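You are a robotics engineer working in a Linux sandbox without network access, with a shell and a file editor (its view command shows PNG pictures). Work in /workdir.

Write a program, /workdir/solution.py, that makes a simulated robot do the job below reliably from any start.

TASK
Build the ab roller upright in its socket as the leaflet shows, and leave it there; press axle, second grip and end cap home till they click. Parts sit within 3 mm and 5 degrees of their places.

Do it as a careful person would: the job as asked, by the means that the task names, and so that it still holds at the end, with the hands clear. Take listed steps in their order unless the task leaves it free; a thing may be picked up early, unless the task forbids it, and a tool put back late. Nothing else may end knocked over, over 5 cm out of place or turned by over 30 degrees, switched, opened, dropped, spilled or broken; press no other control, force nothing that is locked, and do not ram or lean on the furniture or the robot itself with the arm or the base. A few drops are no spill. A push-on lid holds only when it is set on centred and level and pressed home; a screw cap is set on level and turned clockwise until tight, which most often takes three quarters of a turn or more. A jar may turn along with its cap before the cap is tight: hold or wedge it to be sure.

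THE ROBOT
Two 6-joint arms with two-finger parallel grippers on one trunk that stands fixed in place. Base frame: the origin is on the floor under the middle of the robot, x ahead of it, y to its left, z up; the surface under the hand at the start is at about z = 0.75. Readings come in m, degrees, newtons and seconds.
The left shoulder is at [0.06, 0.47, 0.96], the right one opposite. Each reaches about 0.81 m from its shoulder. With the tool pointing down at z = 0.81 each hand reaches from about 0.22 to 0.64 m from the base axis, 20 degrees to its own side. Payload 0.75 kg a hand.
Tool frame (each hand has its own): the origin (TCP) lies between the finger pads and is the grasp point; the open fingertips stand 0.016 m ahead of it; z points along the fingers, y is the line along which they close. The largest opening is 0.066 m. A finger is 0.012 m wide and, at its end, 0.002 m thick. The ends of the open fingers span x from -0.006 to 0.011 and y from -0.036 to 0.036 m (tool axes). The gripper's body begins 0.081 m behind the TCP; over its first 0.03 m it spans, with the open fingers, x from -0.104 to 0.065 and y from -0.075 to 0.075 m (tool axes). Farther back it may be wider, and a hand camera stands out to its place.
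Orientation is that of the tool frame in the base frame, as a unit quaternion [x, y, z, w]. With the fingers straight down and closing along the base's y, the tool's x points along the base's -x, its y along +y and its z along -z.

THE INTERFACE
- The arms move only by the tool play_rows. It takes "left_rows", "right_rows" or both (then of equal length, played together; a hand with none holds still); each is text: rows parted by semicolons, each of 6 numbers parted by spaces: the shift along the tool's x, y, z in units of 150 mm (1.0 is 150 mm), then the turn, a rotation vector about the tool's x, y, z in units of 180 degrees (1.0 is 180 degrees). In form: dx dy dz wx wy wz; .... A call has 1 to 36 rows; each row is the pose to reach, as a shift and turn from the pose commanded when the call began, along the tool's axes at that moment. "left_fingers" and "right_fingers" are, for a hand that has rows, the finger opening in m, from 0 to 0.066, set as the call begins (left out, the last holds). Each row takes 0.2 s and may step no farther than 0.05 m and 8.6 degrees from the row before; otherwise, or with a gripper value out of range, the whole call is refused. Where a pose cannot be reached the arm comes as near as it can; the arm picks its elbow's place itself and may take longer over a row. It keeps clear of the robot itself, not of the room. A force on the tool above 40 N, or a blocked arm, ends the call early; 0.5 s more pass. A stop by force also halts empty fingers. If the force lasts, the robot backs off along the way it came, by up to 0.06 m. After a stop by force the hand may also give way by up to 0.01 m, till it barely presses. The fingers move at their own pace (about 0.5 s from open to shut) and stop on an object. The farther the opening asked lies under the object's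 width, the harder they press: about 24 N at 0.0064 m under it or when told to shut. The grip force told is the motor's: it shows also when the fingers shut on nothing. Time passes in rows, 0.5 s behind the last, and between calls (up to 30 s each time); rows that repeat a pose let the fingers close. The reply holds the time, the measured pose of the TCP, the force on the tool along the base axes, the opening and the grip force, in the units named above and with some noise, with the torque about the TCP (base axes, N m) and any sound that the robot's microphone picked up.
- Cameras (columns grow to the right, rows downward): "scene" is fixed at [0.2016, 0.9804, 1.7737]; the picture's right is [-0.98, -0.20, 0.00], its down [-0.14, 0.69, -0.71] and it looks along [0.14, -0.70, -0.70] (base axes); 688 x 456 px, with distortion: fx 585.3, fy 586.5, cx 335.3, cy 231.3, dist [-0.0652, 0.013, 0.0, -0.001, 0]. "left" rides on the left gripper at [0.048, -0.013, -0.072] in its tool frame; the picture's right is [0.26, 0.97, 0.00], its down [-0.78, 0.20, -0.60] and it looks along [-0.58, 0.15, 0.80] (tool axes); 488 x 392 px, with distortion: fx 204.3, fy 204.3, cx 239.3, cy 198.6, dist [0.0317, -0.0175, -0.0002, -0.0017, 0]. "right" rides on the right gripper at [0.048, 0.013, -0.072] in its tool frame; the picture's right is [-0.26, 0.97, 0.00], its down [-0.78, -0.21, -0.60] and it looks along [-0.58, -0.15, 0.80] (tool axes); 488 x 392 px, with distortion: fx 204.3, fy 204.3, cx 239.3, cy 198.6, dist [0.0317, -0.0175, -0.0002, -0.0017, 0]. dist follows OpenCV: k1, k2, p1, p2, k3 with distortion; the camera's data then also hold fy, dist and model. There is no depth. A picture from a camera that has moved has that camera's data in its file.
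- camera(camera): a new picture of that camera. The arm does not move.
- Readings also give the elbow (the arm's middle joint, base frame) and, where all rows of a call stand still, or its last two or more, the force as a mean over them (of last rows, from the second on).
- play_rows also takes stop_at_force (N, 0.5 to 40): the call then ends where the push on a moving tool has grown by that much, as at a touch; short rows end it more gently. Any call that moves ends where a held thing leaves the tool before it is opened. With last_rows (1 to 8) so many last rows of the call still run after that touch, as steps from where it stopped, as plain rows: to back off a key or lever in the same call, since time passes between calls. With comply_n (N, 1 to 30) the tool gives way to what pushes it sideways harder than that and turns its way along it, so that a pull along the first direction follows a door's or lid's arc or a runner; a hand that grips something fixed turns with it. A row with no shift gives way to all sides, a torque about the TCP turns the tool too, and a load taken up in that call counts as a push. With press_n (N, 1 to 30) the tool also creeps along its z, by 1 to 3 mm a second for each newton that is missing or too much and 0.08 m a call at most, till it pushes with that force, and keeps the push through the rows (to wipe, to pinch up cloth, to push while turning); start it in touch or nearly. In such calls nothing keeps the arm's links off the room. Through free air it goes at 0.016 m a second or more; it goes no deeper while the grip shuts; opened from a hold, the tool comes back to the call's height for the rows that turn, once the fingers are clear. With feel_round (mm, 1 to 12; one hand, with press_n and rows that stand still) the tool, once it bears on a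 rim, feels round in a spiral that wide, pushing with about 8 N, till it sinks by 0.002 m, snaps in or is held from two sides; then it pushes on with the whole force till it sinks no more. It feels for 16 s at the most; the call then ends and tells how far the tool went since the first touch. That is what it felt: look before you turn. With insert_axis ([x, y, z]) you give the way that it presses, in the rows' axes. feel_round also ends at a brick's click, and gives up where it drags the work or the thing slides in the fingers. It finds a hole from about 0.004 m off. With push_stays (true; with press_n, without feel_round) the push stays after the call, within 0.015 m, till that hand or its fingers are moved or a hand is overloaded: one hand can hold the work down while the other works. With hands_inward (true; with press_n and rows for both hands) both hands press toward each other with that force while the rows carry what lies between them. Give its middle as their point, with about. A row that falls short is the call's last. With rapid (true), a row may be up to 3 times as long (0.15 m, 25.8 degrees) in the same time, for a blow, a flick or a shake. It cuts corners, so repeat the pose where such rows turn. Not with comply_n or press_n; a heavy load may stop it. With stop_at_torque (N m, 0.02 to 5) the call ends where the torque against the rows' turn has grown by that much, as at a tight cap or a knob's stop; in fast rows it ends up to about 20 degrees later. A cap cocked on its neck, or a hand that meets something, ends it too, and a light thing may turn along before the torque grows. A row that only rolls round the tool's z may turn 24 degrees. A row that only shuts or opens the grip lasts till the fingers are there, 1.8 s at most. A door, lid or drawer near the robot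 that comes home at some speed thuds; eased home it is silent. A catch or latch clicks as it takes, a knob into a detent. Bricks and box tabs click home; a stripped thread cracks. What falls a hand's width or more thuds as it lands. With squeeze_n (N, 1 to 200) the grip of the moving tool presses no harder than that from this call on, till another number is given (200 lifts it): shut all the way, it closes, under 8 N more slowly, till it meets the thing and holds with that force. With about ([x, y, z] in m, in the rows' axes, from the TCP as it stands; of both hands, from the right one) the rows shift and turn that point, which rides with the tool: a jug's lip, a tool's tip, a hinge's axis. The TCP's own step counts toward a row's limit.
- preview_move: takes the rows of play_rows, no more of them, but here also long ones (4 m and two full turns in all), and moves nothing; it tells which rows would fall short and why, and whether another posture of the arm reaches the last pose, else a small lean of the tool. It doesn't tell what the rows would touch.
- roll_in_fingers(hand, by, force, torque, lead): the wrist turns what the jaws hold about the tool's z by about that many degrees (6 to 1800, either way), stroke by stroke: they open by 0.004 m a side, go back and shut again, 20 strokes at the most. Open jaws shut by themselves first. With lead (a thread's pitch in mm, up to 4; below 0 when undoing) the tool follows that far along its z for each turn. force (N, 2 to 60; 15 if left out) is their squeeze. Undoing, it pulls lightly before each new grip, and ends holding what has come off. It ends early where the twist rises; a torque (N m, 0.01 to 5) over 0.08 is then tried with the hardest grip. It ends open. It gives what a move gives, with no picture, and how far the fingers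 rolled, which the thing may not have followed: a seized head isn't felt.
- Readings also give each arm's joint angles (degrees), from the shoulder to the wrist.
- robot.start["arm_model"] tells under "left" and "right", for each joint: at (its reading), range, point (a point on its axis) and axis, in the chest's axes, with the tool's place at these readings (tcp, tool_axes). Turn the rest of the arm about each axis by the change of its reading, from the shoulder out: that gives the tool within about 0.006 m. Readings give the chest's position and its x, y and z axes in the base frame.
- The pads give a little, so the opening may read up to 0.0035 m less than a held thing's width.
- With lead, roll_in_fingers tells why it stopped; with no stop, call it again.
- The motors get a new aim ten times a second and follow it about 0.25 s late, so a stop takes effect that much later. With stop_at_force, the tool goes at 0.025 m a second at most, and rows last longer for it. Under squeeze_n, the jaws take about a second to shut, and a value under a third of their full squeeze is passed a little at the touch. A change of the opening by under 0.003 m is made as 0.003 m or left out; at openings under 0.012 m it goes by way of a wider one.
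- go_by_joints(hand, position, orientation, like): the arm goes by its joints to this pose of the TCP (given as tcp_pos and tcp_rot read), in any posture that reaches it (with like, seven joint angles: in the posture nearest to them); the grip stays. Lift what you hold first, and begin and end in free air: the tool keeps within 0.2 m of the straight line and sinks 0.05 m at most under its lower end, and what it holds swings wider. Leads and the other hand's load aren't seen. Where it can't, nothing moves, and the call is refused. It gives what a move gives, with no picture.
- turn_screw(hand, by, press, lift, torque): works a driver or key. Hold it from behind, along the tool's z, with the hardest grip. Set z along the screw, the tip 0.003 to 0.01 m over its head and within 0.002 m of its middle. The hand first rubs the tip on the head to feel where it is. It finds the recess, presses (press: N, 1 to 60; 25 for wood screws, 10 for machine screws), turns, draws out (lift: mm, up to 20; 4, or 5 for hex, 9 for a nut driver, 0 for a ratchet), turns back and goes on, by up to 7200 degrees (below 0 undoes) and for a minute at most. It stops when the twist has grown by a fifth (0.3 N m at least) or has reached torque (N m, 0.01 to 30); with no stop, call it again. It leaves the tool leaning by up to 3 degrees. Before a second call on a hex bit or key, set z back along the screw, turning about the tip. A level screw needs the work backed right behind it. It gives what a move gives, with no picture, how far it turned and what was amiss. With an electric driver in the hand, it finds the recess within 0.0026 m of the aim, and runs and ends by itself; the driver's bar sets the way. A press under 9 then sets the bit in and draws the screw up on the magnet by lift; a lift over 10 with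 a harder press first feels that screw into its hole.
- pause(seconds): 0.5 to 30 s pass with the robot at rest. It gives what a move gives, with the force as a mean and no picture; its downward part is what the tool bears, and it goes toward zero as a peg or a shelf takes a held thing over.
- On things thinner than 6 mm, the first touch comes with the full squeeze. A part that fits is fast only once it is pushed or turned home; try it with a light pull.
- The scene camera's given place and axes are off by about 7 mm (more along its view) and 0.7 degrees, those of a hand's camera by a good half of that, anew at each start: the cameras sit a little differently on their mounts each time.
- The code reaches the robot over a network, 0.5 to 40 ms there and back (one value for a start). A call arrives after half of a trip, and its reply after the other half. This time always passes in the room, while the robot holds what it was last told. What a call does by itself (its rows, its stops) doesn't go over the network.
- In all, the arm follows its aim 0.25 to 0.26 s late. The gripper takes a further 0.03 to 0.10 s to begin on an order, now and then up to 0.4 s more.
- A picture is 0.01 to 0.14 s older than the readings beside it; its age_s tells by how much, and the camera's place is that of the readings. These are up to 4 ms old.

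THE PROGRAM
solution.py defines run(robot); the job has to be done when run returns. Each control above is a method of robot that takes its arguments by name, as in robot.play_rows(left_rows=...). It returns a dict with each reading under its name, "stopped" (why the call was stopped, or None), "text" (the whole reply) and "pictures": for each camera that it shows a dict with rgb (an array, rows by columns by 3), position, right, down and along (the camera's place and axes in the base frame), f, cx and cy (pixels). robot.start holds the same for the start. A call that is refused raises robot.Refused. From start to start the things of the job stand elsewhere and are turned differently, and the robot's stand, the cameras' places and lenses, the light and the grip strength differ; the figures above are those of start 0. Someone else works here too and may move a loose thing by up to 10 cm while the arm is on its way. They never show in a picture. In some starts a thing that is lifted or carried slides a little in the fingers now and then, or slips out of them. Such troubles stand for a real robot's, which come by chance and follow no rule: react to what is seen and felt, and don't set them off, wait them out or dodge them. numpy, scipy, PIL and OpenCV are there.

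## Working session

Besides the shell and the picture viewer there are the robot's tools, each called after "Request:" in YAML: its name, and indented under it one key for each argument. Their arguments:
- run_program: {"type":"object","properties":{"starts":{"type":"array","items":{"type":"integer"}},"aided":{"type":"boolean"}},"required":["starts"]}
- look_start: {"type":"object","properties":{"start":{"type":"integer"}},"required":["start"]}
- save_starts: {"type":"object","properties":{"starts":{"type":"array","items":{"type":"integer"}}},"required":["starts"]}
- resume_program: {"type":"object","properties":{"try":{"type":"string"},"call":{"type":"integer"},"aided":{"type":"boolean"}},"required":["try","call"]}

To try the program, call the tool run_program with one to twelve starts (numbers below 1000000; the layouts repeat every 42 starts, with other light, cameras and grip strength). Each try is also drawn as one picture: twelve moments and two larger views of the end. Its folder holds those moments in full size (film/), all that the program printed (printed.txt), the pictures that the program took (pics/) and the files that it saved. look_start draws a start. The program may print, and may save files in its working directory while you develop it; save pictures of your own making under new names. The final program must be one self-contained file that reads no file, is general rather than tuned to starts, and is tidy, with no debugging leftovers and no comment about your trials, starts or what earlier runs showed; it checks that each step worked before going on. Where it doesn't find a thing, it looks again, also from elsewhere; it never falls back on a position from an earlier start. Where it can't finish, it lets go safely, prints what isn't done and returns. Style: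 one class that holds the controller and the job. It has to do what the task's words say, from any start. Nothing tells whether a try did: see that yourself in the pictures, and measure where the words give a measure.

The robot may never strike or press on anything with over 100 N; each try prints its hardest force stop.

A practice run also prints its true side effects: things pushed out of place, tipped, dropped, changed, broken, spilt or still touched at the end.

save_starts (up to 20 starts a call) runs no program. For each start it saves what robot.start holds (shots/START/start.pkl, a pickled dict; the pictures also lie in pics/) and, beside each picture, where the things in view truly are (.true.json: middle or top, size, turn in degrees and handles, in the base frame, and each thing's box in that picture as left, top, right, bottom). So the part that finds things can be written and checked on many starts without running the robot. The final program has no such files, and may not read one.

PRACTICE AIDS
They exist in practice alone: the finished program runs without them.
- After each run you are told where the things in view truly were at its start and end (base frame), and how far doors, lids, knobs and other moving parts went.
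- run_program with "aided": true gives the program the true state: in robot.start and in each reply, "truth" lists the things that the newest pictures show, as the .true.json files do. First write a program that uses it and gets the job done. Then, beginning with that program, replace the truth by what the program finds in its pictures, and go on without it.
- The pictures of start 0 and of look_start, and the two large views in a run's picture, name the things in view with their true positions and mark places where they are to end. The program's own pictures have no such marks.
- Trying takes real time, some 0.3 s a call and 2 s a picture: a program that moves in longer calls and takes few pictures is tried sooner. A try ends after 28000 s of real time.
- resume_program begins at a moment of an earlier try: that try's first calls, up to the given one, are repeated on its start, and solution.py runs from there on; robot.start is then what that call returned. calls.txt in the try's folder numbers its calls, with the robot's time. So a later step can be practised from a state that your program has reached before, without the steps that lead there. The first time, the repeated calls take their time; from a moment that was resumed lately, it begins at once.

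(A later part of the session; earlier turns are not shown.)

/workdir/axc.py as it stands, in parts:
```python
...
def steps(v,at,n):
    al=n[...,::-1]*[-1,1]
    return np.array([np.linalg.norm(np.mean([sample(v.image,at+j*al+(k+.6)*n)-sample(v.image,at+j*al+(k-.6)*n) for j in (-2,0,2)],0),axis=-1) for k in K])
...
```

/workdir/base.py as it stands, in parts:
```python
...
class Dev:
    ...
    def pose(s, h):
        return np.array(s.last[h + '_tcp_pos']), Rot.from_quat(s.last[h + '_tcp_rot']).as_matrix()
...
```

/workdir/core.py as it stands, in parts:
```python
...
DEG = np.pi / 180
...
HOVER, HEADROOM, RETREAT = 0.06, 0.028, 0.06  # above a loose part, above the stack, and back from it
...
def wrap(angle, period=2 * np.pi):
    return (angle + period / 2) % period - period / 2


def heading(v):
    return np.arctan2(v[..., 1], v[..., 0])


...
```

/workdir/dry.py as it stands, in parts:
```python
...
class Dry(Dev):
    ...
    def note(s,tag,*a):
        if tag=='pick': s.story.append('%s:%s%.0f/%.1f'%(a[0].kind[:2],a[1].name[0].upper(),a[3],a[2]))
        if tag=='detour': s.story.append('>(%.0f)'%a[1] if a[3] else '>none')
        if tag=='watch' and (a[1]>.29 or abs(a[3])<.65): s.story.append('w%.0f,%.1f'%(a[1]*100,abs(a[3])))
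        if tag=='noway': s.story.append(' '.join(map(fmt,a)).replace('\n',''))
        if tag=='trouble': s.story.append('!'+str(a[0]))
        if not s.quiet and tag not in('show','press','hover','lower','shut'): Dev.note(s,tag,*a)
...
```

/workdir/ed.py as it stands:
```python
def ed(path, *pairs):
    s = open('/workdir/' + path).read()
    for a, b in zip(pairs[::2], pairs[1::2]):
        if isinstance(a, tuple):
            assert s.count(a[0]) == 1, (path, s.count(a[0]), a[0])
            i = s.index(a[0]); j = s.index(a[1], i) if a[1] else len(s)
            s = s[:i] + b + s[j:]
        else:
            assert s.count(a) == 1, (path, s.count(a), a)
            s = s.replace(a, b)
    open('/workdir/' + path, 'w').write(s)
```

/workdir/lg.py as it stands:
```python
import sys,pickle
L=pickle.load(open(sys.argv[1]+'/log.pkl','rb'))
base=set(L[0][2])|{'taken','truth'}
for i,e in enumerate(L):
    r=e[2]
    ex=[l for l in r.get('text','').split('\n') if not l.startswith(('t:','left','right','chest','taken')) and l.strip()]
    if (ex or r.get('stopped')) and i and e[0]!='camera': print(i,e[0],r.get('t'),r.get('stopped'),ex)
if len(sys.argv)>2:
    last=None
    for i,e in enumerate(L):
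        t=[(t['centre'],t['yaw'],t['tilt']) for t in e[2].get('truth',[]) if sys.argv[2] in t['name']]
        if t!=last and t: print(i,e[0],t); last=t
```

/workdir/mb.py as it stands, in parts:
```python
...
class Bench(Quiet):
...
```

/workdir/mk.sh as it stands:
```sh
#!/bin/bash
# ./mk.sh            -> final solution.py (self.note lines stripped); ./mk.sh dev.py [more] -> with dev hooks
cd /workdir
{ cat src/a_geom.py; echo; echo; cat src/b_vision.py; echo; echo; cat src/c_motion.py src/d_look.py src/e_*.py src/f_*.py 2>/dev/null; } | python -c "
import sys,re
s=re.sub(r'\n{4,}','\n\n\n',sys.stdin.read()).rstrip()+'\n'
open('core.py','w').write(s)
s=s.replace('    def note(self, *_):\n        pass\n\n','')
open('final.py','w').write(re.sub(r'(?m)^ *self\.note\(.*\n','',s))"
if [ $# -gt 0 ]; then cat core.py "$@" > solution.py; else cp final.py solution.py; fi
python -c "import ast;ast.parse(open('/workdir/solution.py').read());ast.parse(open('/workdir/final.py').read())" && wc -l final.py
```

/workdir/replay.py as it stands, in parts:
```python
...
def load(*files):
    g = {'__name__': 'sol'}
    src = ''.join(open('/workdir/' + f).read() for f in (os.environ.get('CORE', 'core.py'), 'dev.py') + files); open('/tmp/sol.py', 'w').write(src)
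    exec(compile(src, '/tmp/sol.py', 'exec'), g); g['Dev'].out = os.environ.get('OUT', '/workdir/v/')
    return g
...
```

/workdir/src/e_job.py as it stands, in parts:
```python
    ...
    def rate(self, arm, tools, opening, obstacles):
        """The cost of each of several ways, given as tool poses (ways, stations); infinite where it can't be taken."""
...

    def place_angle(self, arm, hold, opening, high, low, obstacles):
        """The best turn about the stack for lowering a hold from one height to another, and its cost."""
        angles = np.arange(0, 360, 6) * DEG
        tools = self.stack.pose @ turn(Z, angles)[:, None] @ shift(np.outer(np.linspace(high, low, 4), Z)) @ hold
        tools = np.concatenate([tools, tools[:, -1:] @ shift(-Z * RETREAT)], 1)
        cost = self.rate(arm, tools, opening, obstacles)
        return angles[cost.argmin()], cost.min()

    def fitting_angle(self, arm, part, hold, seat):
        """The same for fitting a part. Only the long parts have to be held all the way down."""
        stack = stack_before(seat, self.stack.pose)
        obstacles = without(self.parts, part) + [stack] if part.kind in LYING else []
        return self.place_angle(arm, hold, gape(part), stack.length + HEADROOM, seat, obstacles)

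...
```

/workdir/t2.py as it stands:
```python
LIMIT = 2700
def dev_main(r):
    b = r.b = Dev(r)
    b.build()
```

Request:
run_program:
  starts: [32,33,34,35,36,37,38,39]
  aided: true

```text
start 32: the program ran to its end; ended at 1369 s after 596 calls; force stops 0; side effects: none; picture: runs/025_start32/film.png
truly, at the start (base frame, m): hand guard middle [0.41, 0.133, 0.768], turned 169.0 degrees; roller wheel middle [0.448, 0.304, 0.776], turned 38.0 degrees; wheel spacer middle [0.431, 0.035, 0.77], turned -100.0 degrees; roller wheel middle [0.424, -0.321, 0.776], turned -18.0 degrees; hand guard middle [0.323, -0.141, 0.768], turned -89.0 degrees; roller axle middle [0.323, 0.0, 0.78], turned 171.0 degrees; bare roller grip middle [0.505, -0.12, 0.778], turned 11.0 degrees; grip end cap middle [0.282, -0.225, 0.769], turned -160.0 degrees; capped roller grip middle [0.432, -0.022, 0.812], turned -99.0 degrees; ab roller board middle [0.412, -0.019, 0.773], turned -99.0 degrees
truly, at the end (base frame, m): hand guard middle [0.432, -0.022, 0.868], turned -100.0 degrees; roller wheel middle [0.432, -0.021, 0.932], turned 129.0 degrees; wheel spacer middle [0.432, -0.022, 0.91], turned 60.0 degrees; roller wheel middle [0.432, -0.022, 0.888], turned -26.0 degrees; hand guard middle [0.432, -0.022, 0.952], turned 179.0 degrees; bare roller grip middle [0.432, -0.022, 1.008], turned -145.0 degrees; grip end cap middle [0.432, -0.022, 1.053], turned 93.0 degrees

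start 33: the program ran to its end; ended at 1115 s after 486 calls; force stops 0; side effects: none; picture: runs/025_start33/film.png
truly, at the start (base frame, m): hand guard middle [0.421, 0.064, 0.768], turned -91.0 degrees; roller wheel middle [0.35, 0.259, 0.776], turned -48.0 degrees; wheel spacer middle [0.319, 0.076, 0.77], turned -125.0 degrees; roller wheel middle [0.423, -0.311, 0.776], turned 54.0 degrees; hand guard middle [0.402, -0.138, 0.768], turned 133.0 degrees; roller axle middle [0.258, -0.033, 0.78], turned 179.0 degrees; bare roller grip middle [0.448, -0.013, 0.778], turned 171.0 degrees; grip end cap middle [0.254, -0.276, 0.769], turned 84.0 degrees; capped roller grip middle [0.369, -0.04, 0.812], turned -91.0 degrees; ab roller board middle [0.349, -0.039, 0.773], turned -91.0 degrees; ab roller leaflet middle [0.671, 0.015, 0.883], turned -90.0 degrees
truly, at the end (base frame, m): hand guard middle [0.368, -0.04, 0.952], turned -50.0 degrees; roller wheel middle [0.368, -0.04, 0.888], turned 14.0 degrees; wheel spacer middle [0.369, -0.04, 0.91], turned -65.0 degrees; roller wheel middle [0.368, -0.04, 0.932], turned -51.0 degrees; hand guard middle [0.368, -0.04, 0.868], turned 72.0 degrees; bare roller grip middle [0.369, -0.04, 1.008], turned 23.0 degrees; grip end cap middle [0.369, -0.04, 1.053], turned 0.0 degrees

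start 34: the program ran to its end; ended at 1147 s after 502 calls; force stops 0; side effects: none; picture: runs/025_start34/film.png
truly, at the start (base frame, m): hand guard middle [0.424, 0.177, 0.768], turned -177.0 degrees; roller wheel middle [0.399, 0.443, 0.776], turned 159.0 degrees; wheel spacer middle [0.32, 0.178, 0.77], turned -160.0 degrees; roller wheel middle [0.47, -0.231, 0.776], turned 171.0 degrees; hand guard middle [0.41, -0.05, 0.768], turned -161.0 degrees; roller axle middle [0.267, 0.096, 0.78], turned -178.0 degrees; bare roller grip middle [0.505, 0.0, 0.776], turned 88.0 degrees; grip end cap middle [0.318, 0.002, 0.769], turned -122.0 degrees; capped roller grip middle [0.378, 0.096, 0.812], turned -88.0 degrees; ab roller board middle [0.358, 0.095, 0.773], turned -88.0 degrees; ab roller leaflet middle [0.694, 0.161, 0.883], turned -77.0 degrees
truly, at the end (base frame, m): hand guard middle [0.378, 0.095, 0.868], turned -56.0 degrees; roller wheel middle [0.378, 0.096, 0.932], turned 25.0 degrees; wheel spacer middle [0.378, 0.096, 0.91], turned -152.0 degrees; roller wheel middle [0.378, 0.095, 0.888], turned 153.0 degrees; hand guard middle [0.378, 0.096, 0.952], turned -122.0 degrees; bare roller grip middle [0.378, 0.095, 1.008], turned 13.0 degrees; grip end cap middle [0.378, 0.095, 1.053], turned -166.0 degrees

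start 35: the program ran to its end; ended at 1100 s after 481 calls; force stops 0; side effects: none; picture: runs/025_start35/film.png
truly, at the start (base frame, m): hand guard middle [0.521, 0.069, 0.768], turned 87.0 degrees; roller wheel middle [0.515, 0.247, 0.776], turned 71.0 degrees; wheel spacer middle [0.41, 0.058, 0.77], turned 32.0 degrees; roller wheel middle [0.45, -0.413, 0.776], turned 162.0 degrees; hand guard middle [0.484, -0.186, 0.768], turned 135.0 degrees; roller axle middle [0.352, -0.051, 0.78], turned 176.0 degrees; bare roller grip middle [0.608, 0.081, 0.774], turned -123.0 degrees; grip end cap middle [0.463, -0.276, 0.769], turned 109.0 degrees; capped roller grip middle [0.463, -0.063, 0.812], turned -94.0 degrees; ab roller board middle [0.443, -0.062, 0.773], turned -94.0 degrees
truly, at the end (base frame, m): hand guard middle [0.462, -0.063, 0.952], turned 166.0 degrees; roller wheel middle [0.463, -0.063, 0.888], turned -56.0 degrees; wheel spacer middle [0.463, -0.063, 0.91], turned 81.0 degrees; roller wheel middle [0.463, -0.063, 0.932], turned -47.0 degrees; hand guard middle [0.463, -0.063, 0.868], turned 33.0 degrees; bare roller grip middle [0.463, -0.063, 1.008], turned 59.0 degrees; grip end cap middle [0.463, -0.063, 1.053], turned -167.0 degrees

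start 36: the program ran to its end; ended at 1164 s after 512 calls; force stops 0; side effects: none; picture: runs/025_start36/film.png
truly, at the start (base frame, m): hand guard middle [0.279, -0.001, 0.768], turned -4.0 degrees; roller wheel middle [0.447, 0.105, 0.776], turned -28.0 degrees; wheel spacer middle [0.4, -0.113, 0.77], turned 3.0 degrees; roller wheel middle [0.347, -0.53, 0.776], turned -116.0 degrees; hand guard middle [0.353, -0.314, 0.768], turned 121.0 degrees; roller axle middle [0.248, -0.162, 0.78], turned 166.0 degrees; bare roller grip middle [0.471, -0.405, 0.766], turned -16.0 degrees; grip end cap middle [0.215, -0.301, 0.769], turned -84.0 degrees; capped roller grip middle [0.354, -0.194, 0.812], turned -104.0 degrees; ab roller board middle [0.335, -0.189, 0.773], turned -104.0 degrees
truly, at the end (base frame, m): hand guard middle [0.356, -0.194, 0.952], turned -119.0 degrees; roller wheel middle [0.355, -0.193, 0.888], turned 4.0 degrees; wheel spacer middle [0.355, -0.193, 0.91], turned 100.0 degrees; roller wheel middle [0.355, -0.194, 0.932], turned -159.0 degrees; hand guard middle [0.355, -0.194, 0.868], turned -12.0 degrees; bare roller grip middle [0.355, -0.194, 1.008], turned 4.0 degrees; grip end cap middle [0.355, -0.194, 1.053], turned -161.0 degrees

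start 37: the program ran to its end; ended at 1107 s after 485 calls; force stops 0; side effects: none; picture: runs/025_start37/film.png
truly, at the start (base frame, m): hand guard middle [0.303, 0.113, 0.768], turned 178.0 degrees; roller wheel middle [0.485, 0.238, 0.776], turned 59.0 degrees; wheel spacer middle [0.372, 0.053, 0.77], turned -29.0 degrees; roller wheel middle [0.488, -0.386, 0.776], turned 163.0 degrees; hand guard middle [0.414, -0.201, 0.768], turned 4.0 degrees; roller axle middle [0.322, -0.062, 0.78], turned -179.0 degrees; bare roller grip middle [0.516, -0.131, 0.778], turned -13.0 degrees; grip end cap middle [0.331, -0.22, 0.769], turned -52.0 degrees; capped roller grip middle [0.433, -0.065, 0.812], turned -89.0 degrees; ab roller board middle [0.413, -0.065, 0.773], turned -89.0 degrees
truly, at the end (base frame, m): hand guard middle [0.433, -0.065, 0.952], turned 136.0 degrees; roller wheel middle [0.432, -0.064, 0.888], turned 123.0 degrees; wheel spacer middle [0.433, -0.064, 0.91], turned 18.0 degrees; roller wheel middle [0.433, -0.064, 0.932], turned -60.0 degrees; bare roller grip middle [0.433, -0.064, 1.008], turned 163.0 degrees; grip end cap middle [0.433, -0.064, 1.053], turned -153.0 degrees

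start 38: the program ran to its end; ended at 1123 s after 498 calls; force stops 0; side effects: none; picture: runs/025_start38/film.png
truly, at the start (base frame, m): hand guard middle [0.442, 0.066, 0.768], turned -87.0 degrees; roller wheel middle [0.326, 0.238, 0.776], turned 153.0 degrees; wheel spacer middle [0.327, 0.066, 0.77], turned 45.0 degrees; roller wheel middle [0.401, -0.411, 0.776], turned 152.0 degrees; hand guard middle [0.351, -0.125, 0.768], turned 14.0 degrees; roller axle middle [0.287, -0.043, 0.78], turned -177.0 degrees; bare roller grip middle [0.527, -0.212, 0.777], turned -113.0 degrees; grip end cap middle [0.447, -0.217, 0.769], turned 90.0 degrees; capped roller grip middle [0.398, -0.042, 0.812], turned -87.0 degrees; ab roller board middle [0.378, -0.043, 0.773], turned -87.0 degrees; ab roller leaflet middle [0.707, 0.037, 0.883], turned -90.0 degrees
truly, at the end (base frame, m): hand guard middle [0.399, -0.042, 0.952], turned -15.0 degrees; roller wheel middle [0.398, -0.041, 0.888], turned 21.0 degrees; wheel spacer middle [0.399, -0.042, 0.91], turned -150.0 degrees; roller wheel middle [0.398, -0.042, 0.932], turned 128.0 degrees; hand guard middle [0.399, -0.042, 0.868], turned -87.0 degrees; bare roller grip middle [0.398, -0.042, 1.008], turned 85.0 degrees; grip end cap middle [0.398, -0.042, 1.053], turned 41.0 degrees

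start 39: the program ran to its end; ended at 1318 s after 567 calls; force stops 0; side effects: none; picture: runs/025_start39/film.png
truly, at the start (base frame, m): hand guard middle [0.366, 0.208, 0.768], turned -79.0 degrees; roller wheel middle [0.274, 0.39, 0.776], turned 143.0 degrees; wheel spacer middle [0.276, 0.212, 0.77], turned -102.0 degrees; roller wheel middle [0.403, -0.218, 0.776], turned -92.0 degrees; hand guard middle [0.36, 0.018, 0.768], turned 78.0 degrees; roller axle middle [0.227, 0.079, 0.78], turned -169.0 degrees; bare roller grip middle [0.453, 0.159, 0.775], turned 69.0 degrees; grip end cap middle [0.263, -0.091, 0.769], turned 24.0 degrees; capped roller grip middle [0.337, 0.095, 0.812], turned -79.0 degrees; ab roller board middle [0.318, 0.091, 0.773], turned -79.0 degrees; ab roller leaflet middle [0.627, 0.14, 0.883], turned -74.0 degrees
truly, at the end (base frame, m): hand guard middle [0.337, 0.095, 0.952], turned -13.0 degrees; roller wheel middle [0.337, 0.095, 0.888], turned -100.0 degrees; wheel spacer middle [0.337, 0.095, 0.91], turned -36.0 degrees; roller wheel middle [0.337, 0.094, 0.932], turned -117.0 degrees; hand guard middle [0.337, 0.095, 0.868], turned 54.0 degrees; bare roller grip middle [0.337, 0.095, 1.008], turned -156.0 degrees; grip end cap middle [0.337, 0.095, 1.053], turned 43.0 degrees
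```

```bash
cd /workdir && python sm.py runs/025*; ls v pics start0/pics | head -40
```

```text
025_start32 ends[0.84 0.59] #82 ax:R70/0.4 24N* =5.1(0.75) #138 gu:L35/0.4 =0.7(0.82) ends[0.97 0.72] >sp #206 sp:L35/0.7 #225 wh:R40/0.7 
   !!#236 the right arm stopped short: stopped in row 6 (right hand): the held thing left the tool; the commanded pose is now the 
   ends[0.96 0.68] #266 wh:R40/0.7 =-0.0(0.93) #316 sp:L30/0.5 =0.2(0.64) #353 wh:L40/0.4 =-0.2(0.83) #394 gu:L35/0.3 
   !!#414 the left arm stopped short: stopped in row 4 (left hand): the held thing left the tool; the commanded pose is now the me
   #443 gu:R35/0.4 =-0.1(0.81) ends[0.97 0.77] #491 gr:R70/0.6 24N* =0.1(0.90) #549 ca:R30/0.5 15N* =0.1(0.94) |The roller is built and stands in its socket. |real 1338 cpu 121 mem 480
025_start33 ends[0.74 0.61] #80 ax:R70/0.4 21N* =1.8(0.72) #137 gu:R35/0.6 =0.1(0.64) ends[0.96 0.76] #201 wh:L40/0.6 =0.1(0.83) #250 sp:L30/0.4 =0.2(0.73) #294 wh:R40/0.6 =-0.1(0.84) #349 gu:L40/0.8 =-0.1(0.78) #390 gr:L50/1.7 15N* =0.0(0.83) #440 ca:R30/0.4 18N* =-0.6(0.89) |The roller is built and stands in its socket. |real 1145 cpu 103 mem 456
025_start34 ends[0.65 0.5 ] #82 ax:R70/0.4 21N* =1.9(0.72) #127 gu:L35/0.6 =0.4(0.72) ends[0.92 0.75] >gr #193 gr:L110/2.3 #212 wh:R40/0.7 =0.2(0.84) #267 sp:L40/1.8 =0.0(0.75) #307 wh:L40/0.6 =0.1(0.91) #358 gu:R40/1.3 =-0.1(0.83) #400 gr:L70/0.5 18N* =-0.4(0.89) #451 ca:R45/2.5 21N* =-0.2(0.72) |The roller is built and stands in its socket. |real 1148 cpu 102 mem 495
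025_start35 ends[0.77 0.56] #89 ax:R70/0.4 21N* =0.2(0.62) #143 gu:R35/0.5 =0.0(0.77) ends[0.97 0.8 ] #210 wh:L45/1.5 =0.4(0.89) #262 sp:R30/0.9 =0.1(0.70) #310 wh:R40/0.5 =0.2(0.91) #348 gu:L40/4.2 =-0.1(0.82) #388 gr:L60/1.1 18N* =-0.1(0.88) #438 ca:R30/0.3 12N* =0.2(0.82) |The roller is built and stands in its socket. |real 1101 cpu 102 mem 456
025_start36 ends[0.94 0.57] #78 ax:R80/1.1 slid#96[6, -1, 11, 0, 4, 0] slid#103[-4, 1, -14, 0, -4, 0] 12N* =-0.5(0.72) #136 gu:R35/0.8 =0.2(0.78) ends[0.97 0.81] >sp #204 sp:L30/0.2 #221 wh:R40/0.5 =-0.2(0.84) #268 sp:R30/0.5 =0.2(0.71) #305 wh:R40/0.8 =0.2(0.86) #346 gu:R25/1.6 =-0.2(0.81) #388 gr:R70/0.6 15N* =0.5(0.93) #439 ca:R35/2.1 
   !!#443 the cap is not where it was
   #472 ca:R30/0.8 12N* =-0.5(0.88) |The roller is built and stands in its socket. |real 1121 cpu 101 mem 459
025_start37 ends[0.85 0.54] #80 ax:R70/0.4 18N* =-0.8(0.68) #129 gu:R35/0.6 =0.4(0.79) ends[0.94 0.76] #200 wh:L40/0.7 =0.1(0.91) #253 sp:R30/0.3 =0.2(0.71) #296 wh:R40/0.5 =0.3(0.90) #334 gu:R35/0.2 =-0.0(0.88) #381 gr:R50/1.0 15N* =-1.1(0.89) #433 ca:R30/0.3 15N* =0.1(0.84) |The roller is built and stands in its socket. |real 1108 cpu 102 mem 456
025_start38 ends[0.74 0.61] #85 ax:R70/0.4 12N* =4.1(0.65) #137 gu:R35/0.6 =0.0(0.78) ends[0.97 0.77] >sp #212 sp:L30/0.3 #231 wh:L40/0.6 =-0.1(0.89) #281 sp:R30/0.4 =0.1(0.71) #326 wh:R40/0.6 =0.2(0.84) #367 gu:L40/0.7 =-0.2(0.86) #407 gr:R70/0.4 18N* =0.1(0.97) #457 ca:R30/0.3 15N* =-0.9(0.84) |The roller is built and stands in its socket. |real 1120 cpu 109 mem 485
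025_start39 ends[0.72 0.6 ] #90 ax:L70/0.8 21N* =1.4(0.68) #147 gu:R35/0.7 =0.3(0.74) ends[0.95 0.77] >gr #222 gr:L110/0.6 #242 wh:L40/1.3 =-0.1(0.87) #289 sp:L30/0.5 =0.1(0.74) #332 wh:R40/0.5 =0.0(0.90) #376 gu:L40/0.9 
   !!#380 the guard is not where it was
   #412 gu:L40/1.3 =-0.1(0.82) ends[0.98 0.73] #463 gr:R70/0.5 21N* =-0.5(0.92) #518 ca:L20/1.3 15N* =-0.1(0.94) |The roller is built and stands in its socket. |real 1263 cpu 110 mem 487
pics:

start0/pics:
000_left.json
000_left.png
000_right.json
000_right.png
000_scene.json
000_scene.png

v:
a.jpg
a.png
a10.jpg
a21.jpg
a23.jpg
ax_018_start16.jpg
ax_019_start1.jpg
ax_019_start12.jpg
ax_019_start4.jpg
b.jpg
b.png
b10.jpg
b21.jpg
b23.jpg
dry0.txt
dry1.txt
hub16_1.jpg
hub16_2.jpg
lay.png
m.jpg
m.png
sc0.png
sc12.png
sc18.png
sc6.png
states.pkl
```

```bash
cd /workdir && cat > yw.py <<'E'
from mb import *
for path in sys.argv[1:]:
    b=Bench(path); out=[]
    end={}
    for e in b.L:
        for t in e[2].get('truth',[]) or []:
            if t['name']=='roller wheel' and abs(t['centre'][2]-.888)<.002: end[0]=t['yaw']
            if t['name']=='roller wheel' and abs(t['centre'][2]-.932)<.002: end[1]=t['yaw']
            if t['name']=='ab roller board': by=t['yaw']
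    for st in b.S:
        if st['what']=='seat' and st['part'].kind=='wheel':
            k=int(st['seat']>.13); z=(.888,.932)[k]; mine=heading(st['part'].pose[:3,0])/DEG+45
            first=[t['yaw'] for e in b.L[st['call']+1:] for t in e[2].get('truth',[]) or [] if t['name']=='roller wheel' and abs(t['centre'][2]-z)<.002]
            if first: out.append('model-true %5.1f drift %5.1f to board %5.1f'%(wrap(mine-first[0],90),wrap(end[k]-first[0],90),wrap(end[k]-by,90)))
            board=heading(st['board'][:3,0])/DEG
    print(path[5:],' | '.join(out),'board err %.1f'%wrap(board-by,90))
E
python yw.py runs/025* runs/023* runs/022*
```

```text
025_start32 model-true   5.0 drift   0.0 to board -17.0 | model-true  -0.3 drift   0.0 to board -42.0 board err 0.2
025_start33 model-true  -0.3 drift  -1.0 to board  15.0 | model-true   0.2 drift   0.0 to board  40.0 board err 0.0
025_start34 model-true   0.9 drift   1.0 to board -29.0 | model-true  -3.0 drift   1.0 to board  23.0 board err 1.0
025_start35 model-true  -1.5 drift   0.0 to board  38.0 | model-true   0.9 drift  -1.0 to board -43.0 board err 0.5
025_start36 model-true   0.3 drift   1.0 to board  18.0 | model-true  -0.1 drift   0.0 to board  35.0 board err 0.0
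025_start37 model-true  -0.3 drift   0.0 to board  32.0 | model-true   3.1 drift   0.0 to board  29.0 board err 0.0
025_start38 model-true  -0.3 drift   0.0 to board  18.0 | model-true  -0.3 drift  -1.0 to board  35.0 board err 0.2
025_start39 model-true   0.8 drift   0.0 to board -21.0 | model-true   0.0 drift   0.0 to board -38.0 board err 1.0
023_start21 model-true   1.2 drift   0.0 to board  42.0 | model-true   0.9 drift  -1.0 to board  35.0 board err 1.0
023_start25 model-true   2.0 drift   0.0 to board -36.0 | model-true   0.9 drift   0.0 to board  43.0 board err 1.2
023_start26 model-true   0.1 drift  -1.0 to board  25.0 | model-true  -4.1 drift   0.0 to board  36.0 board err 0.8
023_start27 model-true  -0.6 drift   0.0 to board -21.0 | model-true   0.1 drift   0.0 to board -40.0 board err -0.5
023_start28 model-true  -0.0 drift   0.0 to board   0.0 board err 0.0
023_start29 model-true   1.0 drift   0.0 to board  38.0 | model-true   1.3 drift   1.0 to board  33.0 board err 1.2
023_start30 model-true  -0.2 drift  -1.0 to board -34.0 | model-true   1.3 drift   0.0 to board -40.0 board err 0.0
023_start31 model-true  -0.0 drift   0.0 to board -38.0 | model-true   0.9 drift   0.0 to board  39.0 board err -0.2
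022_start0 model-true   1.2 drift   1.0 to board -17.0 | model-true  -0.0 drift   0.0 to board -41.0 board err 0.0
022_start2 model-true  -0.9 drift   0.0 to board  10.0 | model-true  -1.1 drift   0.0 to board -44.0 board err -0.8
022_start20 model-true  -1.1 drift   0.0 to board  17.0 | model-true   1.2 drift   0.0 to board -45.0 board err 0.0
022_start21 model-true   0.9 drift   0.0 to board  42.0 | model-true   0.6 drift   0.0 to board  36.0 board err 1.0
022_start24 model-true  -0.8 drift   0.0 to board -33.0 | model-true  -0.0 drift   0.0 to board  44.0 board err 0.0
022_start3 model-true   0.5 drift   0.0 to board   2.0 | model-true   0.3 drift  -1.0 to board  37.0 board err 0.5
022_start5 model-true   0.7 drift   0.0 to board  -1.0 | model-true   0.8 drift   1.0 to board -18.0 board err 0.0
022_start6 model-true  -0.8 drift  -1.0 to board  27.0 | model-true   0.1 drift   0.0 to board  33.0 board err -0.2
```

```bash
cd /workdir && cp -r src old/src_run025 && python - <<'E'
from ed import ed
ed('src/e_job.py',('    def place_angle(','        tools = self.stack.pose @ turn'),'''    def place_angle(self, arm, hold, opening, high, low, obstacles, spoked=False):
        """The best turn about the stack for lowering a hold from one height to another, and its cost."""
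        turns = np.arange(0, 360, 5)
        angles = heading(self.board[:3, 0]) + turns * DEG
''',
'''        cost = self.rate(arm, tools, opening, obstacles)
        return angles''','''        cost = self.rate(arm, tools, opening, obstacles)
        cost += 2.5 * spoked * (turns % 90 != 45)  # the leaflet shows the spokes as a diagonal cross
        return angles''',
'stack.length + HEADROOM, seat, obstacles)','stack.length + HEADROOM, seat, obstacles, part.kind == "wheel")')
ed('dry.py',"        if tag=='detour':","        if tag=='over' and s.steps[0][0]=='wheel': s.story.append('[%.1f y%.0f q5 %.0f]'%(a[0],wrap(heading([m.load for m in s.arms if m.load][0].pose[:3,0])-heading(s.board[:3,0])-np.pi/4,np.pi/2)/DEG,a[1][4]))\n        if tag=='detour':")
E
./mk.sh dev.py t2.py
(timeout 560 python dry.py $(seq 0 19) > /tmp/d1.txt 2>&1 &) ; timeout 560 python dry.py $(seq 20 39) > /tmp/d2.txt 2>&1; sleep 10; cat /tmp/d1.txt /tmp/d2.txt | sed -E 's/ (ax|gu|sp|gr|ca):[^ ]*//g; s/ [0-9]+s cpu[0-9]+//'
```

```text
1665 final.py
0 ok >(9) wh:R40/0.6 [0.3 y0 q5 64] wh:L40/0.5 [2.7 y-40 q5 57]
1 ok w30,0.7 >(6) >(inf) >(10) wh:L35/0.9 [0.3 y0 q5 76] wh:R45/2.0 [3.3 y-35 q5 56]
2 ok >(5) >(inf) wh:L35/1.0 [0.3 y0 q5 64] wh:R40/1.5 [3.7 y-45 q5 64]
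3 ok wh:L40/0.7 [0.3 y0 q5 56] wh:R40/0.4 [0.3 y-0 q5 71]
4 ok w30,0.7 >(inf) >(9) wh:L45/1.7 [3.1 y45 q5 54] wh:R40/0.7 [0.3 y0 q5 61]
5 ok >(9) >(inf) wh:R40/0.8 [0.4 y-0 q5 63] w18,0.6 >(inf) wh:L40/0.3 wh:R40/0.5 [0.3 y-0 q5 63] w32,1.0
6 ok >(10) wh:L40/0.5 [0.4 y0 q5 66] wh:R40/0.8 [0.3 y0 q5 61]
7 ok wh:L40/0.7 [0.3 y-0 q5 59] wh:R40/0.5 [0.3 y0 q5 67]
8 ok >(8) wh:L40/0.9 [0.3 y-0 q5 72] wh:R40/0.5 [0.4 y-0 q5 71]
9 ok >(6) wh:L35/1.1 [0.3 y0 q5 66] wh:R40/0.5 [2.7 y-40 q5 57]
10 ok >(6) >(8) wh:R35/0.9 [0.3 y-0 q5 74] w17,0.6 wh:L40/0.6 [0.2 y0 q5 64] w18,0.5
11 ok >(inf) >(6) wh:L45/1.6 [2.9 y40 q5 53] wh:R40/0.6 [0.3 y-0 q5 68]
12 ok w30,0.9 >(6) wh:L50/3.0 [3.2 y-40 q5 50] wh:R35/1.2 [0.3 y-0 q5 61]
13 ok w30,0.7 wh:L45/1.7 [3.0 y35 q5 53] wh:R35/0.9 [0.3 y0 q5 67]
14 ok w31,0.6 >(inf) >(6) wh:R40/0.7 [0.4 y0 q5 68] wh:R45/2.2 [0.3 y0 q5 66] w30,1.0
15 ok wh:L40/0.8 [0.3 y-0 q5 61] wh:R35/0.8 [0.3 y-0 q5 69]
16 ok >(6) >(13) wh:L40/0.6 [0.3 y-0 q5 62] wh:R40/0.8 [0.3 y0 q5 59] w31,1.0
17 ok >(6) wh:L40/0.8 [0.3 y0 q5 61] wh:R40/0.4 [2.0 y0 q5 82]
18 ok w29,0.8 >(9) wh:L40/1.2 [3.4 y45 q5 62] wh:R40/0.5 [0.3 y0 q5 63]
20 ok >(10) wh:L40/0.8 [0.3 y0 q5 65] wh:R40/0.4 [2.1 y-0 q5 81] w19,0.5
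21 ok >none wh:R40/0.6 [2.8 y45 q5 58] wh:L40/0.5 [0.2 y-0 q5 66] >(7)
22 ok >(9) wh:L40/0.6 [0.3 y-0 q5 66] wh:R40/0.5 [0.3 y0 q5 69]
23 ok >(inf) >(12) wh:L40/1.3 [0.4 y-0 q5 81] wh:R40/0.5 [0.7 y-0 q5 72]
24 ok w29,0.8 wh:L40/0.8 [0.3 y-0 q5 56] wh:R40/1.0 [3.2 y-45 q5 62]
25 ok >(6) wh:L35/1.0 [0.3 y-0 q5 63] wh:R45/1.3 [2.8 y45 q5 52]
26 ok >(5) wh:R35/0.8 [0.3 y-0 q5 77] wh:L40/0.6 [0.2 y-0 q5 63]
27 ok >(inf) wh:L40/0.9 [0.4 y-0 q5 82] wh:R40/0.5 [2.7 y-40 q5 58]
28 ok wh:R40/0.8 [0.3 y-0 q5 53] wh:L40/0.5 [0.3 y-0 q5 68] w31,0.9
29 ok wh:L45/2.3 [3.6 y40 q5 57] wh:R40/0.8 [0.3 y-0 q5 63]
30 ok >(6) wh:L40/0.8 [0.3 y-0 q5 57] w17,0.6 wh:R40/0.5 [0.3 y0 q5 71] w18,0.5
31 ok >(7) >(6) wh:L40/0.7 [0.3 y0 q5 61] wh:R40/0.7 [2.9 y40 q5 59]
32 ok >(9) wh:R40/0.7 [0.3 y0 q5 61] wh:L40/0.4 [1.0 y-0 q5 78] w29,0.9
33 ok wh:R35/1.0 [0.3 y-0 q5 65] wh:L40/0.5 [0.2 y0 q5 64]
34 ok >(6) wh:R40/0.9 [2.2 y0 q5 75] wh:L40/0.7 [0.3 y0 q5 61]
35 ok wh:L45/1.5 [2.9 y40 q5 53] wh:R40/0.5 [0.3 y-0 q5 68]
36 ok w30,0.7 >(7) wh:R40/0.5 [0.4 y-0 q5 75] wh:R40/0.8 [0.3 y-0 q5 56] w18,0.6
37 ok w30,0.7 wh:L40/0.9 [3.0 y35 q5 60] wh:R40/0.6 [0.3 y0 q5 69]
38 ok wh:L40/0.6 [0.3 y0 q5 65] wh:R40/0.7 [0.3 y0 q5 66] w19,0.4
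39 ok wh:L40/1.3 [0.4 y0 q5 81] wh:R40/0.5 [1.0 y-0 q5 74]
```

```bash
cd /workdir && sed -n '/^#394 pick/,/^#443 pick/p' runs/025_start32/dev.txt | cut -c1-200; python lg.py runs/025_start32 guard | awk '$1>395 && $1<445' | cut -c1-260
```

```text
#394 pick guard [ 321.4 -137.3  767.8] ax [-0. -0. 90.] left 0.261 35 [-72.2   57.66  56.98  29.45  38.52 -51.09]
  [o038] #399 hover guard [ 321.9 -137.6  767.6] ax [-0.2  0.1 89.8] 0.8467 [ 0.4  -0.26 -0.2  -0.1  -0.18 -0.  ]
  [o039] #401 hover guard [ 321.7 -137.8  767.3] ax [-0.3  0.1 89.7] 0.8066 [ 0.18 -0.48 -0.56 -0.11 -0.28 -0.  ]
#409 shut 0.0517 [-0.98 -2.32  0.95 -0.01 -0.25 -0.53]
Mishap: the left arm stopped short: stopped in row 4 (left hand): the held thing left the tool; the commanded pose is now the measured one.
#414 trouble the left arm stopped short: stopped in row 4 (left hand): the held thing left the tool; the commanded pose is now the measured one
socket [430.6 -18.6 778.9] ax [-0.  0. 90.] 0.94 0
stack [430.6 -17.9 883.3] ax [-0.7  0.6 89.1] 0.75 0
cap [ 281.1 -221.8  769.3] ax [-0.  0. 90.] 0.92 0
guard [ 326.1 -172.7  768.3] ax [-0.   0.1 89.9] 0.88 0
grip [ 504.1 -116.5  779.4] ax [ 11.1 -78.8  -1.8] 0.97 99
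left [-0.56  0.22 -0.27  2.32  1.17  1.59] [-1.09  0.1  -0.43 -0.59  1.11  0.09] [-1.96  1.48  5.4 ]
right [-1.17 -0.32 -0.19  4.12  0.88 -1.78] [-1.8   0.96  1.07  2.38  1.12 -0.38] [-2.94 -4.67  0.96]
#443 pick guard [ 326.1 -172.7  768.3] ax [-0.   0.1 89.9] right 0.4407 35 [  34.27   39.98   93.36   29.33   71.43 -141.4 ]
413 play_rows 983.7 stopped in row 4 (left hand): the held thing left the tool; the commanded pose is now the measured one ['heard: thud', 'stopped in row 4 (left hand): the held thing left the tool; the commanded pose is now the measured one']
409 play_rows [([0.432, -0.022, 0.868], -101.0, 0), ([0.321, -0.143, 0.768], -89.0, 0)]
410 play_rows [([0.432, -0.022, 0.868], -101.0, 0), ([0.321, -0.141, 0.825], -89.0, 0)]
411 play_rows [([0.432, -0.022, 0.868], -101.0, 0), ([0.317, -0.188, 1.065], -88.0, 28)]
412 play_rows [([0.432, -0.022, 0.868], -101.0, 0), ([0.341, -0.16, 1.073], -75.0, 33)]
413 play_rows [([0.432, -0.022, 0.868], -101.0, 0), ([0.328, -0.176, 0.768], -74.0, 0)]
```

```bash
cd /workdir && python - <<'E'
import pickle,glob
for f in sorted(glob.glob('runs/02[0-5]*/log.pkl')):
    L=pickle.load(open(f,'rb'))
    for i,e in enumerate(L):
        s=e[2].get('stopped')
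        if s and 'left the tool' in s:
            h='left' if '(left hand' in s else 'right'
            print(f[5:-8],i,[(L[j][2][h+'_opening'],L[j][2][h+'_finger_force'],round(L[j][2][h+'_tcp_pos'][2],3),L[j][2]['t']) for j in range(i-(4 if 'start32' in f and i>400 else 1),i+1)], 'thud' in e[2]['text'])
E
```

```text
020_start11 729 [(0.0374, 33.3, 0.797, 1927.6), (0.0, 23.0, 0.858, 1929.7)] False
020_start7 82 [(0.015, 28.0, 0.785, 279.3), (0.0, 21.4, 0.839, 281.4)] False
022_start20 144 [(0.052, 30.4, 0.783, 417.5), (0.0, 22.4, 0.828, 419.4)] False
022_start20 243 [(0.0325, 30.5, 0.794, 652.5), (0.0, 24.3, 0.849, 654.5)] False
022_start20 329 [(0.0374, 31.0, 0.794, 854.5), (0.0, 24.5, 0.85, 856.7)] False
022_start21 301 [(0.0358, 32.9, 0.839, 735.5), (0.0, 24.6, 0.898, 739.1)] False
022_start24 365 [(0.0374, 28.8, 0.795, 898.9), (0.0, 19.5, 0.856, 901.3)] False
023_start21 96 [(0.0145, 33.0, 0.78, 315.1), (0.0, 25.8, 0.836, 317.1)] False
023_start26 323 [(0.0374, 33.2, 0.796, 766.6), (0.0, 23.0, 0.856, 769.2)] False
025_start32 235 [(0.0375, 33.0, 0.79, 594.1), (0.0, 25.8, 0.821, 596.3)] False
025_start32 413 [(0.0517, 33.0, 0.782, 974.4), (0.0517, 33.2, 0.839, 977.1), (0.0517, 32.6, 1.078, 980.1), (0.0517, 32.9, 1.087, 982.1), (0.0, 25.0, 1.048, 983.7)] True
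```

```bash
cd /workdir && sed -i 's/cost += 2.5 \* spoked/cost += 6 * spoked/' src/e_job.py && ./mk.sh dev.py t2.py
(timeout 560 python dry.py 0 1 2 4 9 11 12 13 18 > /tmp/d1.txt 2>&1 &) ; timeout 560 python dry.py 19 21 24 25 27 29 31 35 37 > /tmp/d2.txt 2>&1; sleep 30; cat /tmp/d1.txt /tmp/d2.txt | sed -E 's/ ax:[^ ]*//g'
```

```text
1665 final.py
0 ok 765s cpu19 gu:L35/0.7 >(9) sp:L35/0.6 wh:R40/0.6 [0.3 y0 q5 64] sp:L35/1.2 wh:L40/0.5 [6.2 y-40 q5 57] gu:R35/0.6 gr:R80/4.6 ca:R35/0.8
1 ok 873s cpu26 w30,0.7 gu:L35/0.6 >(6) ca:R30/0.2 >(inf) gr:L60/3.8 >(10) sp:L35/0.9 wh:L35/0.9 [0.3 y0 q5 76] sp:L35/0.9 wh:R45/2.0 [6.8 y-35 q5 56] gu:R45/2.7 gr:L70/0.5 ca:L30/0.2
2 ok 825s cpu25 gu:L35/0.7 >(5) gr:R80/2.9 >(inf) sp:L35/1.5 wh:L35/1.0 [0.3 y0 q5 64] sp:L30/0.4 wh:R40/1.5 [7.2 y-45 q5 64] gu:L35/0.4 gr:R80/1.0 ca:L30/0.4
4 ok 802s cpu26 w30,0.7 gu:R35/0.6 >(inf) gu:L35/0.1 >(9) sp:L35/0.6 wh:L45/1.7 [6.6 y45 q5 54] sp:R40/1.3 wh:R40/0.7 [0.3 y0 q5 61] gu:R35/0.3 gr:R90/2.1 ca:R30/0.4
9 ok 762s cpu22 gu:L35/0.6 >(6) sp:L30/0.3 wh:L35/1.1 [0.3 y0 q5 66] sp:L30/0.4 wh:R40/0.5 [6.2 y-40 q5 57] gu:R35/0.7 gr:R70/0.3 ca:L30/0.5
11 ok 828s cpu25 gu:R35/0.5 >(inf) gr:R120/2.5 >(6) sp:R30/0.2 wh:L45/1.6 [6.4 y40 q5 53] sp:R30/0.4 wh:R40/0.6 [0.3 y-0 q5 68] gu:L40/1.5 gr:L70/0.6 ca:R30/0.3
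12 ok 798s cpu20 w30,0.9 gu:R35/0.7 >(6) gr:L110/3.7 wh:L50/3.0 [6.7 y-40 q5 50] sp:R35/3.0 wh:R35/1.2 [0.3 y-0 q5 61] gu:L45/3.2 gr:L70/0.5 ca:R30/0.4
13 ok 730s cpu18 w30,0.7 gu:R35/0.6 wh:L45/1.7 [6.5 y35 q5 53] sp:R30/0.4 wh:R35/0.9 [0.3 y0 q5 67] gu:L40/1.7 gr:R90/2.1 ca:R30/0.3
18 ok 768s cpu20 w29,0.8 gu:R35/1.5 >(9) sp:R30/0.7 wh:L40/1.2 [6.9 y45 q5 62] sp:R30/0.4 wh:R40/0.5 [0.3 y0 q5 63] gu:R35/0.4 gr:R70/2.7 ca:R30/0.4
19 ok 829s cpu29 gu:L35/0.5 >(8) gr:L100/3.0 >(inf) sp:L35/1.2 wh:R35/1.1 [0.3 y-0 q5 69] sp:R30/0.4 wh:L40/0.8 [0.2 y-0 q5 57] gu:L35/0.4 gr:L70/0.4 ca:R30/0.4
21 ok 777s cpu21 gu:L35/0.4 >none wh:R40/0.6 [6.3 y45 q5 58] sp:L40/2.3 wh:L40/0.5 [0.2 y-0 q5 66] gu:R40/0.8 >(7) gr:R80/6.6 gr:R70/0.5 ca:L40/1.0
24 ok 752s cpu22 w29,0.8 gu:L35/0.6 wh:L40/0.8 [0.3 y-0 q5 56] sp:L49/4.4 wh:R40/1.0 [6.7 y-45 q5 62] gu:L35/0.4 gr:R60/3.9 ca:L30/0.1
25 ok 817s cpu23 gu:L35/0.6 >(6) gr:L70/1.7 wh:L35/1.0 [0.3 y-0 q5 63] sp:L40/2.0 wh:R45/1.3 [6.3 y45 q5 52] gu:L35/0.4 gr:L70/1.1 ca:L30/0.2
27 ok 778s cpu27 gu:L35/0.7 >(inf) sp:R30/1.9 wh:L40/0.9 [0.4 y-0 q5 82] sp:L30/0.2 wh:R40/0.5 [6.2 y-40 q5 58] gu:L40/0.9 gr:R70/3.3 ca:L30/1.2
29 ok 725s cpu16 gu:L45/2.8 wh:L45/2.3 [7.1 y40 q5 57] sp:L45/2.6 wh:R40/0.8 [0.3 y-0 q5 63] gu:R35/0.5 gr:R60/0.7 ca:R30/0.4
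31 ok 784s cpu25 gu:R40/0.9 >(7) gr:L50/1.4 >(6) sp:L30/0.5 wh:L40/0.7 [0.3 y0 q5 61] sp:L30/0.4 wh:R40/0.7 [6.4 y40 q5 59] gu:L40/0.8 gr:L70/0.7 ca:L30/0.7
35 ok 746s cpu18 gu:R35/0.5 wh:L45/1.5 [6.4 y40 q5 53] sp:R35/0.8 wh:R40/0.5 [0.3 y-0 q5 68] gu:L40/4.3 gr:L60/1.3 ca:R30/0.3
37 ok 723s cpu21 w30,0.7 gu:R35/0.6 wh:L40/0.9 [6.5 y35 q5 60] sp:R30/0.3 wh:R40/0.6 [0.3 y0 q5 69] gu:R35/0.2 gr:R50/1.0 ca:R30/0.3
```

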